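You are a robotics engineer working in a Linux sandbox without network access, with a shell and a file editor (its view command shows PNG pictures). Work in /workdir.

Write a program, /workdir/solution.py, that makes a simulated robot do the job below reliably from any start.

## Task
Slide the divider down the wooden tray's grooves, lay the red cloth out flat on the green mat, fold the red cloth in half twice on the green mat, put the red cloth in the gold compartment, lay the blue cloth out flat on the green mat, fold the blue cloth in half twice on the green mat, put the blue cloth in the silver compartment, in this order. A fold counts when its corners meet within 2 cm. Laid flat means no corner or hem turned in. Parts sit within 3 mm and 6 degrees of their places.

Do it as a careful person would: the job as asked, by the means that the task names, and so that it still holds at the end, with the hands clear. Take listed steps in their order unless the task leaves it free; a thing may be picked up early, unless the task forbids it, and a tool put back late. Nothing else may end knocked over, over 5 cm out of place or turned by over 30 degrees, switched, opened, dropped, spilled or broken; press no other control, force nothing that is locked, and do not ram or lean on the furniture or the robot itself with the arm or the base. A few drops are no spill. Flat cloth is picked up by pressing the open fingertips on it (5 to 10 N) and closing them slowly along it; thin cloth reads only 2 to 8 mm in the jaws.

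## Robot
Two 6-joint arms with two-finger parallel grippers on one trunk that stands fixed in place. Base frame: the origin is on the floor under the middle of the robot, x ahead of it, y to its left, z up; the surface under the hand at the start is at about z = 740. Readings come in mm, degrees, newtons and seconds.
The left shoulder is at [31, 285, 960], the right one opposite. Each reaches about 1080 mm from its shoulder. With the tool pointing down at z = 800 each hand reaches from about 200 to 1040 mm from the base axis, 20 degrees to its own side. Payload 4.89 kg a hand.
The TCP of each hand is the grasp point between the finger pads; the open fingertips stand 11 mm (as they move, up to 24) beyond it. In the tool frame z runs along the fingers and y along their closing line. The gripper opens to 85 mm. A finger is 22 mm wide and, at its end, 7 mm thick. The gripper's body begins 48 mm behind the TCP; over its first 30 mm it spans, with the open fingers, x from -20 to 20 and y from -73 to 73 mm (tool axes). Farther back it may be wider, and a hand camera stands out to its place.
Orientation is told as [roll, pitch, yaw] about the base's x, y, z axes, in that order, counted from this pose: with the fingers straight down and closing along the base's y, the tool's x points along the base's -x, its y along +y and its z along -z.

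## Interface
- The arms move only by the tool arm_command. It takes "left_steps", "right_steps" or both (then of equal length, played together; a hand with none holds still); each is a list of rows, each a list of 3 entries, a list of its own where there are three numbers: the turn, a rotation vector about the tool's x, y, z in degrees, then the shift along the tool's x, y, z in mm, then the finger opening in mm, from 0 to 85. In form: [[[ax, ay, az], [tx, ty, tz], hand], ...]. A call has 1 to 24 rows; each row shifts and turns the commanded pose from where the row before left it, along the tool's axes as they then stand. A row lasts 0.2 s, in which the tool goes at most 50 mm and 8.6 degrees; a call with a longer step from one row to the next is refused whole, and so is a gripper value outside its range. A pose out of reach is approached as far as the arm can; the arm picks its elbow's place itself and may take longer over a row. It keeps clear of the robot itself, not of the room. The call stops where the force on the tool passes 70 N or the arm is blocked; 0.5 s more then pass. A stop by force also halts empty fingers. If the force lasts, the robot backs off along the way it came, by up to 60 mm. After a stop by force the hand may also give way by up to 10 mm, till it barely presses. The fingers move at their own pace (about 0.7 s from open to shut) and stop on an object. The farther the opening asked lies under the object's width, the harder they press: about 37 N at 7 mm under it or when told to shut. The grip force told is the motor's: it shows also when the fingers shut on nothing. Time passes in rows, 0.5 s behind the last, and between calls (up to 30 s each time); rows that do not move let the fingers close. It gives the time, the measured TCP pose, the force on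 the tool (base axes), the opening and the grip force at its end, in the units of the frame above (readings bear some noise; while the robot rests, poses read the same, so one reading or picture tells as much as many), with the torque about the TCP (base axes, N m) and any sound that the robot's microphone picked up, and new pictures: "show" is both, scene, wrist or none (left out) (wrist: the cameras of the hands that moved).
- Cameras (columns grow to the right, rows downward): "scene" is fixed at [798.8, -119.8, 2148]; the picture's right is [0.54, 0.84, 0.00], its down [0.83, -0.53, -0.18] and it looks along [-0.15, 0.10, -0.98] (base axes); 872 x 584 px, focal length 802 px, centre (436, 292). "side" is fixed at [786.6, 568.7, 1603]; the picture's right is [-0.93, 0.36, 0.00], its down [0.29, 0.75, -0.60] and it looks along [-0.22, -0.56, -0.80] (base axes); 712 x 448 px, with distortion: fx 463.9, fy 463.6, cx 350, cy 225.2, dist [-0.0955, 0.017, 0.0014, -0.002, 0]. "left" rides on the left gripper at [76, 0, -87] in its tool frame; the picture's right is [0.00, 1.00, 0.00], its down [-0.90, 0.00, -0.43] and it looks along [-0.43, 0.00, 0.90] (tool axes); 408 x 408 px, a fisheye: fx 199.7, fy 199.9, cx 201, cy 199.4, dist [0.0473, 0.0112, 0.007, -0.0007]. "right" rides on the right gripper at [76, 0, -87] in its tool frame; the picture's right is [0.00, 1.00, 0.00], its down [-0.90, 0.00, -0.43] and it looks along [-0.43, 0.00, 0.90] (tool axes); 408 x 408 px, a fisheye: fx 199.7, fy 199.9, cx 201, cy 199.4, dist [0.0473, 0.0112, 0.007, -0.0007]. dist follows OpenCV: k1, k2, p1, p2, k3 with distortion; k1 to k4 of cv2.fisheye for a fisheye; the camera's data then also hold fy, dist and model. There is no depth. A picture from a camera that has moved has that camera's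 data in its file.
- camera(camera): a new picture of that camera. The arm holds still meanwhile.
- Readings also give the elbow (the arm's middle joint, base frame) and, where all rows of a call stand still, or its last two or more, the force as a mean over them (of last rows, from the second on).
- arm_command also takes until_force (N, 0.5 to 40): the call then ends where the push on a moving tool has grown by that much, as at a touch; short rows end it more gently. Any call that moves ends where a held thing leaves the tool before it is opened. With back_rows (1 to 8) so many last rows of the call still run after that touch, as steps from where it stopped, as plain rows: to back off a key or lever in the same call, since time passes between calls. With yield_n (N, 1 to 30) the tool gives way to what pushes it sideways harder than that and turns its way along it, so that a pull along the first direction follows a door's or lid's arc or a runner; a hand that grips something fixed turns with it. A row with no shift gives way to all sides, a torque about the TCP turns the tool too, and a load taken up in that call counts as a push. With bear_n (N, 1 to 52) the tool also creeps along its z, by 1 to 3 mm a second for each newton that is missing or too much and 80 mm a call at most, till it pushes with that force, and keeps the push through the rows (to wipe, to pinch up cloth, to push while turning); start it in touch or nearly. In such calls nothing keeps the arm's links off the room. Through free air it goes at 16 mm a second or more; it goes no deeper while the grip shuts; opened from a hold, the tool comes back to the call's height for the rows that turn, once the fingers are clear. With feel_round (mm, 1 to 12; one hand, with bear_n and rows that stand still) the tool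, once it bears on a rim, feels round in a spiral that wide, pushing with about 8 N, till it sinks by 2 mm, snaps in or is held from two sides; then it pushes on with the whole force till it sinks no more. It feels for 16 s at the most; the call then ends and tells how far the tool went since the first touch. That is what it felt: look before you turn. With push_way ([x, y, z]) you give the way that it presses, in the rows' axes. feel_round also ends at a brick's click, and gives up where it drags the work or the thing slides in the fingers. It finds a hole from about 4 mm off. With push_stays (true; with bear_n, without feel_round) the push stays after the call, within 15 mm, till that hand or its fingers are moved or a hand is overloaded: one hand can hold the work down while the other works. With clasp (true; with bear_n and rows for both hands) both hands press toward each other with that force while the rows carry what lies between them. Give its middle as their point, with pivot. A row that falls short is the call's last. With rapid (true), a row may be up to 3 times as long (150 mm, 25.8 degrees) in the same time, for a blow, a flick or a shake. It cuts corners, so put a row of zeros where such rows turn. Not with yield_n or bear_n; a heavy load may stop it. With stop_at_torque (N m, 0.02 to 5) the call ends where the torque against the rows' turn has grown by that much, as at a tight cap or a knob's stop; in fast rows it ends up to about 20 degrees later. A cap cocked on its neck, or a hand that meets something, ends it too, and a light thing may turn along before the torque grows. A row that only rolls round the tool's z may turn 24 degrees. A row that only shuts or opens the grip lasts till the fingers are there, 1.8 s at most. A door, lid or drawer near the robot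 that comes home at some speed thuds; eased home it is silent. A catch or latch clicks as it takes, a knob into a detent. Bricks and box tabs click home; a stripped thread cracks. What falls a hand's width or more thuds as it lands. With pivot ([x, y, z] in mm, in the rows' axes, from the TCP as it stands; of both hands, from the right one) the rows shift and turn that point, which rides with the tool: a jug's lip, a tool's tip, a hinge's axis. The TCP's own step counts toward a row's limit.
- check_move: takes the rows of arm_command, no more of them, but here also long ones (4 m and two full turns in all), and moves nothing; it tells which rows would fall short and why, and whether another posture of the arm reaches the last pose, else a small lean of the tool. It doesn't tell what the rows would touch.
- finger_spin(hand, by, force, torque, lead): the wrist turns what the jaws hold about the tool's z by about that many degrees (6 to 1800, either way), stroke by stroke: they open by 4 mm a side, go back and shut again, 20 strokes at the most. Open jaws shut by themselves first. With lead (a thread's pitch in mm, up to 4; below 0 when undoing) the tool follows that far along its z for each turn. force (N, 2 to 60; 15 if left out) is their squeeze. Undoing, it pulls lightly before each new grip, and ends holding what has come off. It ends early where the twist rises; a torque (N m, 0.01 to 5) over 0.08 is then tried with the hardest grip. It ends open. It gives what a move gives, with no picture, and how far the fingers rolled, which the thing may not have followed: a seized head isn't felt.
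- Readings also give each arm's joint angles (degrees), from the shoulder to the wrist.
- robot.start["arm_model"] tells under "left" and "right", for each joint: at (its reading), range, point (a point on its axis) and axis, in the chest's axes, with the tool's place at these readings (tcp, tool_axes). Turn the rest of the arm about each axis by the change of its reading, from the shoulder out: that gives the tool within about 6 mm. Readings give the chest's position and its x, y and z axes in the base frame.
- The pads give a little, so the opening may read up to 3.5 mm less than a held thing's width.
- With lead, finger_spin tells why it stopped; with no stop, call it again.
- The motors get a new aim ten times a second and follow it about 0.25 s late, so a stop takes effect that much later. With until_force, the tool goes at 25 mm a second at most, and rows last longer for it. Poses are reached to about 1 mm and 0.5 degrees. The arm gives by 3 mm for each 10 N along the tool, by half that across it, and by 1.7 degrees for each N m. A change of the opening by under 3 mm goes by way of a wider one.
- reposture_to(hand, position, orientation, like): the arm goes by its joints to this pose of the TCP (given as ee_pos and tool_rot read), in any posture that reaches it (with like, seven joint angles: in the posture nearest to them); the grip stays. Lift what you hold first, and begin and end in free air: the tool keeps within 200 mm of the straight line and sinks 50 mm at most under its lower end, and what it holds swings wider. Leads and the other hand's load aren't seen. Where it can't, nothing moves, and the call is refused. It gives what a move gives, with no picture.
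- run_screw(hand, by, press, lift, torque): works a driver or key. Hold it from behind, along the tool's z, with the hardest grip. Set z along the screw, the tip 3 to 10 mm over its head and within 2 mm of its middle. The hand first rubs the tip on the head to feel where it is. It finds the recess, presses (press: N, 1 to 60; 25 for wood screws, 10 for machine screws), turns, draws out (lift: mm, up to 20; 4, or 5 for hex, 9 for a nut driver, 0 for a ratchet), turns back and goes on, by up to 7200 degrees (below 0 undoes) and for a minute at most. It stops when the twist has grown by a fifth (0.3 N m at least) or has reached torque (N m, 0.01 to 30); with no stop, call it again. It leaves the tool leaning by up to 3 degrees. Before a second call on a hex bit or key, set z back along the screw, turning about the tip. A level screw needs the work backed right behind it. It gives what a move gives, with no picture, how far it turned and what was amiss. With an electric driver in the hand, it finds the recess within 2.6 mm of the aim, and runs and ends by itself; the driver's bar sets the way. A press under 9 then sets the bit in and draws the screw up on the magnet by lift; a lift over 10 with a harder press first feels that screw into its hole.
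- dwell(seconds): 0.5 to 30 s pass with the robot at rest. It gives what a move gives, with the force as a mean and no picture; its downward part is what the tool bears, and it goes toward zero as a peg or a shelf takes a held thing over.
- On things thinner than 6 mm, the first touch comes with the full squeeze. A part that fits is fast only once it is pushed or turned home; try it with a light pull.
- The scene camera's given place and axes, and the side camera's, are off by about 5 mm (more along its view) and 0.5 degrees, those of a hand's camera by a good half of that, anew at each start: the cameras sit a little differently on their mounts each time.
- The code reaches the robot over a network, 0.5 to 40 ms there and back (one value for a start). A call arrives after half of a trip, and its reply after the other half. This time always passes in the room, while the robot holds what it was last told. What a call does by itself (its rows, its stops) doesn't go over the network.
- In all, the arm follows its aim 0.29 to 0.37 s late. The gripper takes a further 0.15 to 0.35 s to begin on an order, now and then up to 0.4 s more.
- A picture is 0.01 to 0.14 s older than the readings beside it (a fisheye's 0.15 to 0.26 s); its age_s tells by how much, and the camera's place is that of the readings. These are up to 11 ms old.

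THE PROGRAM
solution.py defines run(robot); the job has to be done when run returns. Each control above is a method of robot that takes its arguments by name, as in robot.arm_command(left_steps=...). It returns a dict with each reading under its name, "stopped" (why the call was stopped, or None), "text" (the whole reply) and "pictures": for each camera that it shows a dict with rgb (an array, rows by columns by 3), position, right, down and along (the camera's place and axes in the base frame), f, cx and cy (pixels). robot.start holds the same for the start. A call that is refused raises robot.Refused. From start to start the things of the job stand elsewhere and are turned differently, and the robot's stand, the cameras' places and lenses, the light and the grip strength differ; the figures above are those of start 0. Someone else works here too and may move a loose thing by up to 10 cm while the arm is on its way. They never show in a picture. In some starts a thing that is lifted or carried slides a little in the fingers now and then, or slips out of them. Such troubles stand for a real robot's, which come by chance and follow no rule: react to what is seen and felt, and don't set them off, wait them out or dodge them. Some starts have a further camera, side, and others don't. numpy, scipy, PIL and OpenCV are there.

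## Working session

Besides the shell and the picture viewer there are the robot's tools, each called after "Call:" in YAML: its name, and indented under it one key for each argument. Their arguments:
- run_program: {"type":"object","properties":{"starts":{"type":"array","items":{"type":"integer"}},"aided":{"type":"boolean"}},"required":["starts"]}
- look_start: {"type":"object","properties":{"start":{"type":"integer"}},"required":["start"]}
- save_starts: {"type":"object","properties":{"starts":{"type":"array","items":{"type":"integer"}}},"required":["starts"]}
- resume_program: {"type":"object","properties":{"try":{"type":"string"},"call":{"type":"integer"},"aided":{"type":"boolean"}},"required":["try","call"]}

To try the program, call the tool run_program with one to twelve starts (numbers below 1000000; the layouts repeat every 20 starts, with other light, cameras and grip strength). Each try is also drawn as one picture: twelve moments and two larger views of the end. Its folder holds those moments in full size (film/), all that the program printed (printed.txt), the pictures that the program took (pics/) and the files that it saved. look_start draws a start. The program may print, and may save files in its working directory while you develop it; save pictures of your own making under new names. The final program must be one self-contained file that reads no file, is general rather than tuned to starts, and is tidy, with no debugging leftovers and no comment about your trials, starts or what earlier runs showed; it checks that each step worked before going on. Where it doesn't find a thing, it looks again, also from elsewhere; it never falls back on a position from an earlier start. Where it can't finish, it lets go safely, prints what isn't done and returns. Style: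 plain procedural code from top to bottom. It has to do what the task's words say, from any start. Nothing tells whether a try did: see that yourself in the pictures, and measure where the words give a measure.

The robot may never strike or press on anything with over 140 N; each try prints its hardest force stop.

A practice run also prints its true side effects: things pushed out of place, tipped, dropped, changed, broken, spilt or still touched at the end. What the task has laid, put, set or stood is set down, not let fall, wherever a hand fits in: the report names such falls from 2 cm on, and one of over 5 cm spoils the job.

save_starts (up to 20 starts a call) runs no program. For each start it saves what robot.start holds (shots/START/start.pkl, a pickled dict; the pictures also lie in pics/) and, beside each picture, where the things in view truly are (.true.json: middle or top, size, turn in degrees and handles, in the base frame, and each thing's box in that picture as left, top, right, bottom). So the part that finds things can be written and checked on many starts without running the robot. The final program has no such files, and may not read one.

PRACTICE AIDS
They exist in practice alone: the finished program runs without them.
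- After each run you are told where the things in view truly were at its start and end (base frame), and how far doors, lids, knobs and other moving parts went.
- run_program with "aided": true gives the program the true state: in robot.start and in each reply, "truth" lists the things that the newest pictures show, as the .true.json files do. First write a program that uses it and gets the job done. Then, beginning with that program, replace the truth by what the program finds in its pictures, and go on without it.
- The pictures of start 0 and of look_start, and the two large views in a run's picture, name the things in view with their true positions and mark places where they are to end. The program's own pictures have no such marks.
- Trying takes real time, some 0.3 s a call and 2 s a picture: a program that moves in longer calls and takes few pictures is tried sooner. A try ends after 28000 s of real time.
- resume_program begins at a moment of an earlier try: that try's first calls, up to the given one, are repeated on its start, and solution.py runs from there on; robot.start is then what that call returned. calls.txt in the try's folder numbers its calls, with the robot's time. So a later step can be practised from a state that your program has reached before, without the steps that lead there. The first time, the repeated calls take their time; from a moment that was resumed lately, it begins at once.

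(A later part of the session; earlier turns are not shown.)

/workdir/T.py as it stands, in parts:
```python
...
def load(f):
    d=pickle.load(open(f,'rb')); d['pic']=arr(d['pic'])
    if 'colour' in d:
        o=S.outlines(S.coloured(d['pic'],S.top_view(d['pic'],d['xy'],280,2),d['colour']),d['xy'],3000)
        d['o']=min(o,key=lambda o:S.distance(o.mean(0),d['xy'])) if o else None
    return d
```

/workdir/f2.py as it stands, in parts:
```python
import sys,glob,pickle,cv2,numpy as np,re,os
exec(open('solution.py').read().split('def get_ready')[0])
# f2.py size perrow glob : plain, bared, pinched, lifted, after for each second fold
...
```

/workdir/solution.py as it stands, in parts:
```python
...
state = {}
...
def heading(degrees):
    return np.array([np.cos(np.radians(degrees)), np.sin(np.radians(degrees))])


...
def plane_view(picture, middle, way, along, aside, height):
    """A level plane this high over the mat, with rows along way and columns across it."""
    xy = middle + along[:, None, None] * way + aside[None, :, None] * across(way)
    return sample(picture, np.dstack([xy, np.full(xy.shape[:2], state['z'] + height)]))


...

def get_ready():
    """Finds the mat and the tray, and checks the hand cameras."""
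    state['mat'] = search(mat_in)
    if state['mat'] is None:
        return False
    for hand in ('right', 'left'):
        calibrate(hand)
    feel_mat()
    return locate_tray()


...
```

View /workdir/pics/a.png

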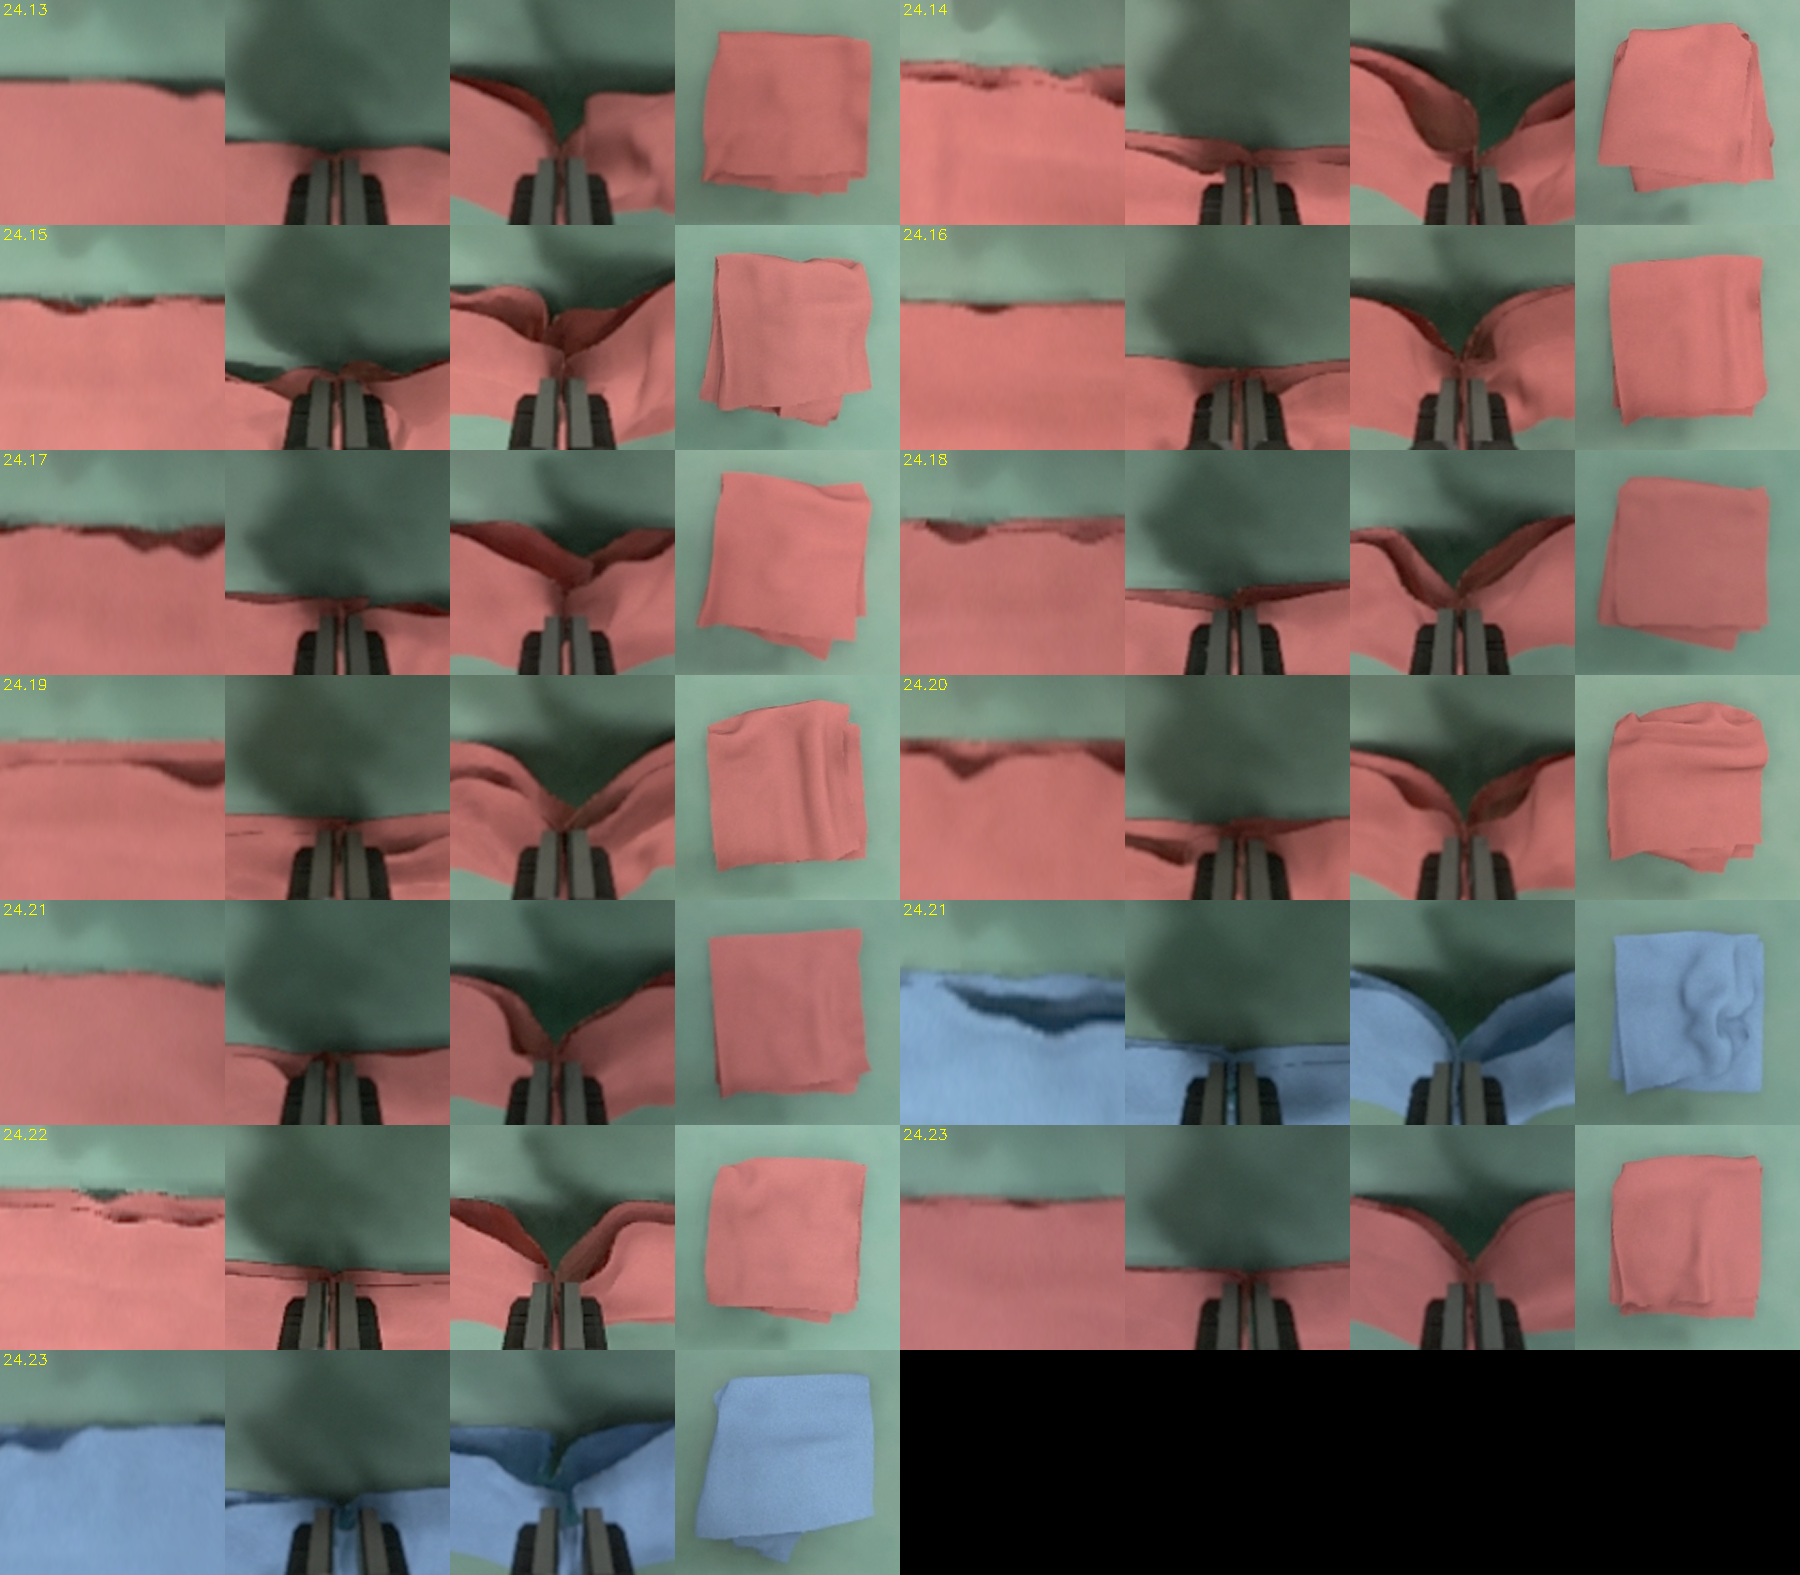

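```bash
cd /workdir; cat > br.py <<'E'
import sys,glob,pickle,cv2,numpy as np,re,os
exec(open('solution.py').read().split('def get_ready')[0])
size,per=int(sys.argv[1]),int(sys.argv[2]); rows=[]; state['z']=741
def rect(f):
    d=pickle.load(open(f,'rb')); s=np.linspace(-38,38,size)
    im=plane_view(d['pic'],d['xy'],heading(0),s,s,2)
    return (255*(np.clip(im,0,255)/255.)**0.65)[:,:,::-1].astype(np.uint8).copy(),d['look']
for d in sorted(glob.glob('runs/'+sys.argv[3]),key=lambda d:int(d.split('start')[1])):
    for b,p in zip(sorted(glob.glob(d+'/q*_before.pkl')),sorted(glob.glob(d+'/q*_behind.pkl'))):
        a,n=rect(b); r=np.hstack([a,rect(p)[0],np.zeros((size,6,3),np.uint8)]); cv2.putText(r,d[6:8]+'.'+d.split('start')[1]+':%d'%n,(2,14),0,0.5,(0,255,255),1); rows.append(r)
while len(rows)%per: rows.append(rows[0]*0)
cv2.imwrite('pics/a.png',np.vstack([np.hstack(rows[i:i+per]) for i in range(0,len(rows),per)]))
E
python3 br.py 175 5 '024_*'
```

```text
(no output)
```

View /workdir/pics/a.png

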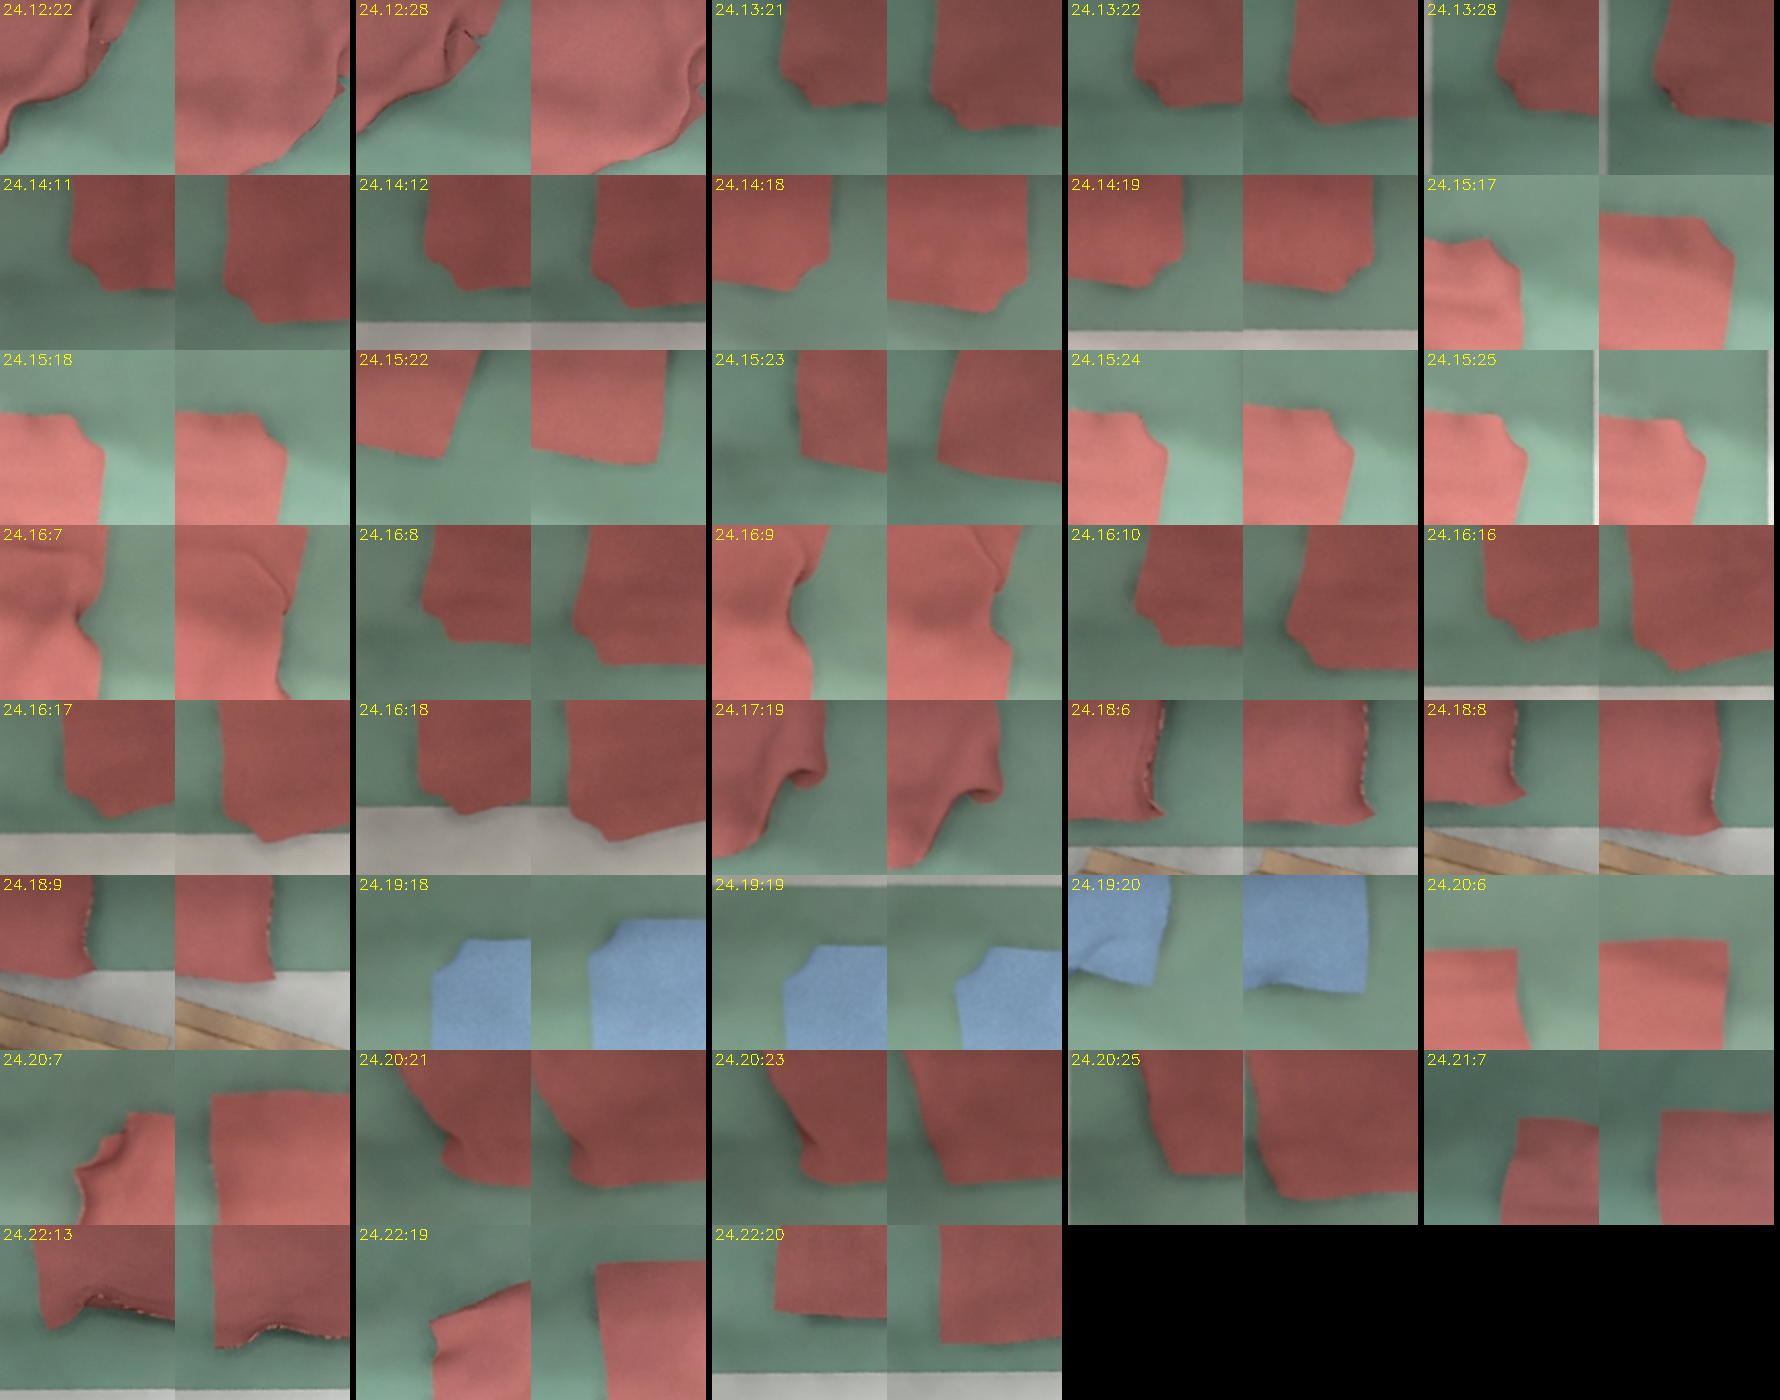

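```bash
cd /workdir; ls; wc -l src/*.py; cat src/a_base.py
```

```text
T.py
__pycache__
big.py
br.py
build.sh
ce.py
cr.py
cu.py
dev
dims.py
ed.py
f2.py
fl.py
fo.py
gg.py
gp.py
gs.py
hz.py
li.py
ls.py
lv.py
lw.py
mo.py
mock.py
mont.py
ms.py
op.py
pc.py
pics
pk.py
pl.py
pp.py
pr.py
pv.py
pz.py
qv.py
reach.py
runs
seg.py
shots
sl.py
solution.py
sq.py
src
st.py
start0
summ.py
tb.py
tg.py
tr.py
vm.py
   361 src/a_base.py
   354 src/a_base_019.py
   723 src/b_cloth.py
   488 src/b_cloth_012.py
   558 src/b_cloth_013.py
   606 src/b_cloth_014.py
   548 src/b_cloth_015.py
   544 src/b_cloth_015pre.py
   556 src/b_cloth_016.py
   596 src/b_cloth_019.py
   628 src/b_cloth_020.py
   639 src/b_cloth_021.py
   662 src/b_cloth_023.py
   389 src/c_tray.py
   276 src/c_tray_015.py
   375 src/c_tray_019.py
    45 src/dbg.py
    19 src/e10.py
    28 src/e13.py
    29 src/e15.py
    24 src/e17.py
    33 src/e9.py
    20 src/e_t.py
    29 src/z_run.py
  8530 total
import re

import cv2
import numpy as np
from scipy.ndimage import gaussian_filter, gaussian_filter1d
from scipy.spatial.transform import Rotation
import time, pickle, traceback  #dbg

HANDS = ('left', 'right')
SIDE = {'left': 1, 'right': -1}
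FINGERS_DOWN = np.diag([-1.0, 1.0, -1.0])
TIP = 25.0                      # fingertips beyond the TCP, fingers nearly shut
HALF_FINGER = 11.0
CAMERA_PLACE = np.array([76.0, 0.0, -87.0])
CAMERA_TILT = 25.5
TABLE = 740.0                   # until it has been felt
AHEAD = np.array([650.0, 0.0])

state = {}


def log(*a):  #dbg
    with open('log.txt', 'a') as f:  #dbg
        print('%6.1f' % state['reply']['clock'], *[short(x) for x in a], file=f)  #dbg


# ---------------------------------------------------------------- geometry

def unit(v):
    return np.asarray(v, float) / np.linalg.norm(v)


def across(v):
    return np.array([-v[1], v[0]])


def at(xy, z):
    return np.array([xy[0], xy[1], z], float)


def heading(degrees):
    return np.array([np.cos(np.radians(degrees)), np.sin(np.radians(degrees))])


def angle_of(v):
    return np.degrees(np.arctan2(v[1], v[0]))


def wrap(degrees, period=360.0, middle=0.0):
    return (degrees - middle + period / 2) % period - period / 2 + middle


def distance(a, b):
    return float(np.linalg.norm(np.asarray(a) - np.asarray(b)))


def tilted(axis, degrees):
    """Turn about a level axis."""
    return Rotation.from_rotvec(np.radians(degrees) * at(axis, 0)).as_matrix()


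def yawed(degrees):
    return Rotation.from_euler('z', degrees, degrees=True).as_matrix()


def turned(v, degrees):
    return yawed(degrees)[:2, :2] @ v


def down(yaw):
    """Tool axes with the fingers pointing down."""
    return yawed(yaw) @ FINGERS_DOWN


def fit_line(points):
    """A point, the direction and the largest deviation of the best line."""
    middle = points.mean(0)
    way = np.linalg.svd(points - middle, full_matrices=False)[2][0]
    if way @ (points[-1] - points[0]) < 0:
        way = -way
    return middle, way, np.abs((points - middle) @ across(way)).max()


def crossing(a, b):
    return a[0] + np.linalg.solve(np.c_[a[1], -b[1]], b[0] - a[0])[0] * a[1]


def area(outline):
    x, y = outline.T
    return 0.5 * np.sum(x * np.roll(y, -1) - y * np.roll(x, -1))


def bounding_box(points):
    """Middle, direction of the long sides, length and width."""
    middle, (a, b), turn = cv2.minAreaRect(points.astype(np.float32))
    return np.array(middle), heading(turn if a >= b else turn + 90), max(a, b), min(a, b)


# ---------------------------------------------------------------- moving

def measured(hand):
    reply = state['reply']
    turn = Rotation.from_euler('xyz', reply[hand + '_tool_rot'], degrees=True).as_matrix()
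    return np.array(reply[hand + '_ee_pos'], float), turn @ FINGERS_DOWN


def place_of(hand):
    return state['aim'][hand][0]


def axes_of(hand):
    return state['aim'][hand][1]


def opening_of(hand):
    return state['reply'][hand + '_opening']


def fill_in(hand, way):
    """A waypoint is (place, axes, opening); None keeps the value before it."""
    last = (*state['aim'][hand], state['grip'][hand])
    full = [last]
    for point in way:
        last = tuple(old if new is None else new for old, new in zip(last, point))
        full.append(last)
    return full


def rows_needed(a, b, step):
    turn = np.degrees(Rotation.from_matrix(a[1].T @ b[1]).magnitude())
    return max(1, int(np.ceil(max(distance(a[0], b[0]) / step, turn / 8.4))))


def rows_between(a, b, count):
    axes = a[1]
    turn = Rotation.from_matrix(axes.T @ b[1]).as_rotvec() / count
    shift = (np.asarray(b[0], float) - a[0]) / count
    rows = []
    for _ in range(count):
        rows.append([np.degrees(turn).tolist(), (axes.T @ shift).tolist(), float(b[2])])
        axes = axes @ Rotation.from_rotvec(turn).as_matrix()
    return rows


def move(ways, step=48.0, rest=0, **options):
    """Takes the hands together through their waypoints and returns why it stopped, or None."""
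    full = {h: fill_in(h, list(way) + [(None, None, None)] * rest) for h, way in ways.items()}
    rows, legs = {h: [] for h in ways}, []
    for leg in range(len(next(iter(full.values()))) - 1):
        count = max(rows_needed(way[leg], way[leg + 1], step) for way in full.values())
        legs += [leg] * count
        for h, way in full.items():
            rows[h] += rows_between(way[leg], way[leg + 1], count)
    t0 = time.time()  #dbg
    for first in range(0, len(legs), 24):
        reply = state['reply'] = state['robot'].arm_command(
            **{h + '_steps': r[first:first + 24] for h, r in rows.items()}, **options)
        if reply['stopped'] or 'out of reach' in reply['text']:
            break
    if reply.get('truth'): state['truth'] = reply['truth']  #dbg
    extra = [l for l in reply['text'].splitlines() if not l.startswith(('left_', 'right_', 'chest', 'clock', 'left joints', 'right joints'))]  #dbg
    log('move', len(legs), 'real %.0f' % (time.time() - t0), *['| %s e%s p%s r%s f%s o%s g%s' % (h[0], np.round(measured(h)[0] - full[h][-1][0]).astype(int).tolist(), np.round(reply[h + '_ee_pos'], 1).tolist(), np.round(reply[h + '_tool_rot']).astype(int).tolist(), np.round(reply[h + '_wrist_force']).astype(int).tolist(), reply[h + '_opening'], round(reply[h + '_gripper_force'])) for h in ways], *(['EXTRA'] + extra if extra else []))  #dbg
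    row = re.search(r'stopped in row (\d+)', reply['text'])
    leg = legs[min(first + int(row.group(1)), len(legs)) - 1] if row else legs[-1]
    for h, way in full.items():
        place, axes, state['grip'][h] = way[leg + 1]
        if reply['stopped'] or 'out of reach' in reply['text']:
            place, axes = measured(h)
        state['aim'][h] = (np.asarray(place, float), axes)
    if 'bear_n' in options:
        state['aim'] = {h: (measured(h)[0], axes_of(h)) for h in HANDS}
    if reply['stopped'] and 'left the tool' in reply['text']:
        move({h: way[leg + 1:] for h, way in full.items()}, step, **options)
        return 'slipped'
    return reply['stopped'] or ('out of reach' if 'out of reach' in reply['text'] else None)


def settle(ways, **options):
    """A move through free air, after which the poses are counted from the measured ones."""
    stopped = move(ways, rest=1, **options)
    state['aim'].update({h: measured(h) for h in ways})
    return stopped


def shifted(hand, xy=(0, 0), z=0.0, opening=None):
    return place_of(hand) + at(xy, z), None, opening


def parked(hand):
    return [520.0, 420.0 * SIDE[hand], 1000.0], down(-45 * SIDE[hand]), None


def other(hand):
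    return 'right' if hand == 'left' else 'left'


def let_go():
    """Sets down whatever the hands hold, opens them and takes them clear."""
    holding = [h for h in HANDS if state['grip'][h] == 0 and opening_of(h) > 0.8]
    if holding:
        move({h: [(at(place_of(h), state['z'] + TIP + 15), None, None)] for h in holding}, step=5, until_force=5)
        move({h: [(None, None, 20)] for h in holding}, rest=1)
    move({h: [(at(place_of(h), max(place_of(h)[2], state['z'] + 130)), None, None)] for h in HANDS})
    move({h: [(None, None, 85), (None, None, 85), parked(h)] for h in HANDS})


# ---------------------------------------------------------------- pictures

def project(picture, points):
    d = np.asarray(points, float) - picture['position']
    x, y, z = d @ picture['right'], d @ picture['down'], d @ picture['along']
    if picture.get('model') == 'fisheye':
        r = np.maximum(np.hypot(x, y), 1e-9)
        t = np.arctan2(r, z)
        k = picture['dist']
        scale = t * (1 + k[0] * t**2 + k[1] * t**4 + k[2] * t**6 + k[3] * t**8) / r
    else:
        scale = 1 / z
    u = picture['cx'] + picture['f'] * x * scale
    v = picture['cy'] + picture.get('fy', picture['f']) * y * scale
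    return np.stack([u, v], -1)


def sample(picture, points):
    """The picture's colours at a grid of points in the base frame."""
    uv = project(picture, points).astype(np.float32)
    return cv2.remap(picture['rgb'], uv[..., 0], uv[..., 1], cv2.INTER_CUBIC).astype(np.float32)


def plane_view(picture, middle, way, along, aside, height):
    """A level plane this high over the mat, with rows along way and columns across it."""
    xy = middle + along[:, None, None] * way + aside[None, :, None] * across(way)
    return sample(picture, np.dstack([xy, np.full(xy.shape[:2], state['z'] + height)]))


def top_view(picture, middle, half, height):
    """1 mm a pixel, rows along x and columns along y."""
    steps = np.arange(-half, half + 1.0)
    return plane_view(picture, middle, heading(0), steps, steps, height)


def outlines(mask, middle, least):
    """Outlines of the patches in a top view, anticlockwise in steps of 1 mm."""
    mask = cv2.morphologyEx(mask.astype(np.uint8), cv2.MORPH_OPEN, np.ones((3, 3), np.uint8))
    found = []
    for contour in cv2.findContours(mask, cv2.RETR_EXTERNAL, cv2.CHAIN_APPROX_NONE)[0]:
        if cv2.contourArea(contour) < least:
            continue
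        points = contour[:, 0, ::-1] - len(mask) // 2 + np.asarray(middle, float)
        points = gaussian_filter1d(points if area(points) > 0 else points[::-1], 1.2, axis=0, mode='wrap')
        points = np.vstack([points, points[:1]])
        run = np.r_[0, np.cumsum(np.linalg.norm(np.diff(points, axis=0), axis=1))]
        steps = np.arange(0, run[-1])
        found.append(np.c_[np.interp(steps, run, points[:, 0]), np.interp(steps, run, points[:, 1])])
    return found


def coloured(picture, view, colour):
    """Where a view shows this colour."""
    r, g, b = cv2.split(cv2.GaussianBlur(view, (0, 0), 0.8) * picture['balance'])
    total = r + g + b + 25
    if colour == 'red':
        return (r - np.maximum(g, b) > 0.13 * total) & (g - b < 0.25 * (r - g))
    if colour == 'blue':
        return (b - g > 0.035 * total) & (b - r > 0.11 * total)
    if colour == 'dark wood':
        return (r - b > 0.05 * total) & (g - b > 0.11 * (r - b)) & (g - b < 0.41 * (r - b))
    if colour == 'green':
        return (g - b > 0.015 * total) & (g - r > 0.07 * total)
    return (r - b > np.maximum(0.06 * total, 11)) & (g - b > 0.25 * (r - g)) & (r - g > 0.015 * total)


def tool_frame(picture):
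    sin, cos = np.sin(np.radians(CAMERA_TILT)), np.cos(np.radians(CAMERA_TILT))
    x = -cos * picture['down'] - sin * picture['along']
    z = -sin * picture['down'] + cos * picture['along']
    axes = np.column_stack([x, picture['right'], z])
    return picture['position'] - axes @ CAMERA_PLACE, axes


def white_balance(picture):
    """Gains that turn the pale parts of a wide view grey."""
    pixels = picture['rgb'].reshape(-1, 3).astype(np.float32)
    bright = pixels.max(1)
    pale = pixels[(bright > 80) & (bright < 250) & (bright - pixels.min(1) < 0.22 * bright)]
    white = np.median(pale, 0) if len(pale) > 500 else np.ones(3)
    return (white.mean() / white).astype(np.float32)


def snap(camera):
    reply = state['robot'].camera(camera=camera)
    if reply.get('truth'): state['truth'] = reply['truth']  #dbg
    picture = dict(reply['pictures'][camera])
    for key in ('position', 'right', 'down', 'along'):
        picture[key] = np.array(picture[key], float)
    if camera not in state['balance'] or picture['position'][2] > state['z'] + 260:
        state['balance'][camera] = white_balance(picture)
    picture['balance'] = state['balance'][camera]
    if camera in state['mount']:
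        picture['position'] += tool_frame(picture)[1] @ state['mount'][camera]
    return picture


def view_from(hand, xy, height, yaw=0.0):
    move({hand: [(at(xy, state['z'] + height), down(yaw), 85)], other(hand): [parked(other(hand))]}, rest=2)
    return snap(hand)


def search(finder, *what):
    """Looks over the table from one place after another until the finder has an answer."""
    for hand, y in (('left', 0), ('right', -200), ('left', 250), ('scene', 0)):
        if hand == 'scene':
            move({h: [parked(h)] for h in HANDS})
        picture = snap(hand) if hand == 'scene' else view_from(hand, AHEAD + [45, y], 350)
        found = finder(picture, *what)
        save(picture, 'search_' + finder.__name__)  #dbg
        log('SEARCH', finder.__name__, hand, y, found if found is None or len(found) < 5 else found.mean(0))  #dbg
        if found is not None:
            return found
    return None


def mount_error(picture):
    """How far a hand camera sits off its given place, judged by where it sees the open fingertips."""
    place, axes = tool_frame(picture)
    steps = np.arange(-12, 12.1, 0.2)
    normals, offsets = [], []
    for sign in (1, -1):
        tip = np.array([9.1, sign * 46.0, 9.6])
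        y, z = np.meshgrid(tip[1] + steps, tip[2] + steps)
        grey = sample(picture, place + np.stack([np.full_like(y, tip[0]), y, z], -1) @ axes.T)[..., 1]
        finger, ground = np.percentile(grey[:30], 15), np.median(grey[-10:])
        dark = grey < 0.4 * finger + 0.6 * ground
        wide = np.nonzero(dark.sum(1) > 17)[0]
        if ground < finger + 25 or not len(wide) or not 20 < wide.max() < len(steps) - 12:
            return None
        seen = tip + [0, steps[dark[wide.max() - 8]].mean(), steps[wide.max()]]
        ray = unit(seen - CAMERA_PLACE)
        normals.append(np.eye(3) - np.outer(ray, ray))
        offsets.append(normals[-1] @ (tip - CAMERA_PLACE))
    error = np.linalg.lstsq(np.vstack(normals), np.concatenate(offsets), rcond=None)[0]
    return error if np.linalg.norm(error) < 10 else None


def calibrate(hand):
    """Holds the open fingers over the plain mat to find the hand camera's true place."""
    for yaw in (-45, -90, 0):
        error = mount_error(view_from(hand, state['mat'], 110, yaw * SIDE[hand]))
        log('MOUNT', hand, error)  #dbg
        if error is not None:
            state['mount'][hand] = error
            return


def begin(robot):
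    state.update(robot=robot, reply=robot.start, z=TABLE, mount={}, balance={}, dice=np.random.default_rng(0))
    state['aim'] = {h: measured(h) for h in HANDS}
    state['grip'] = {h: 85.0 for h in HANDS}
    state['truth'] = robot.start.get('truth') or []  #dbg
```

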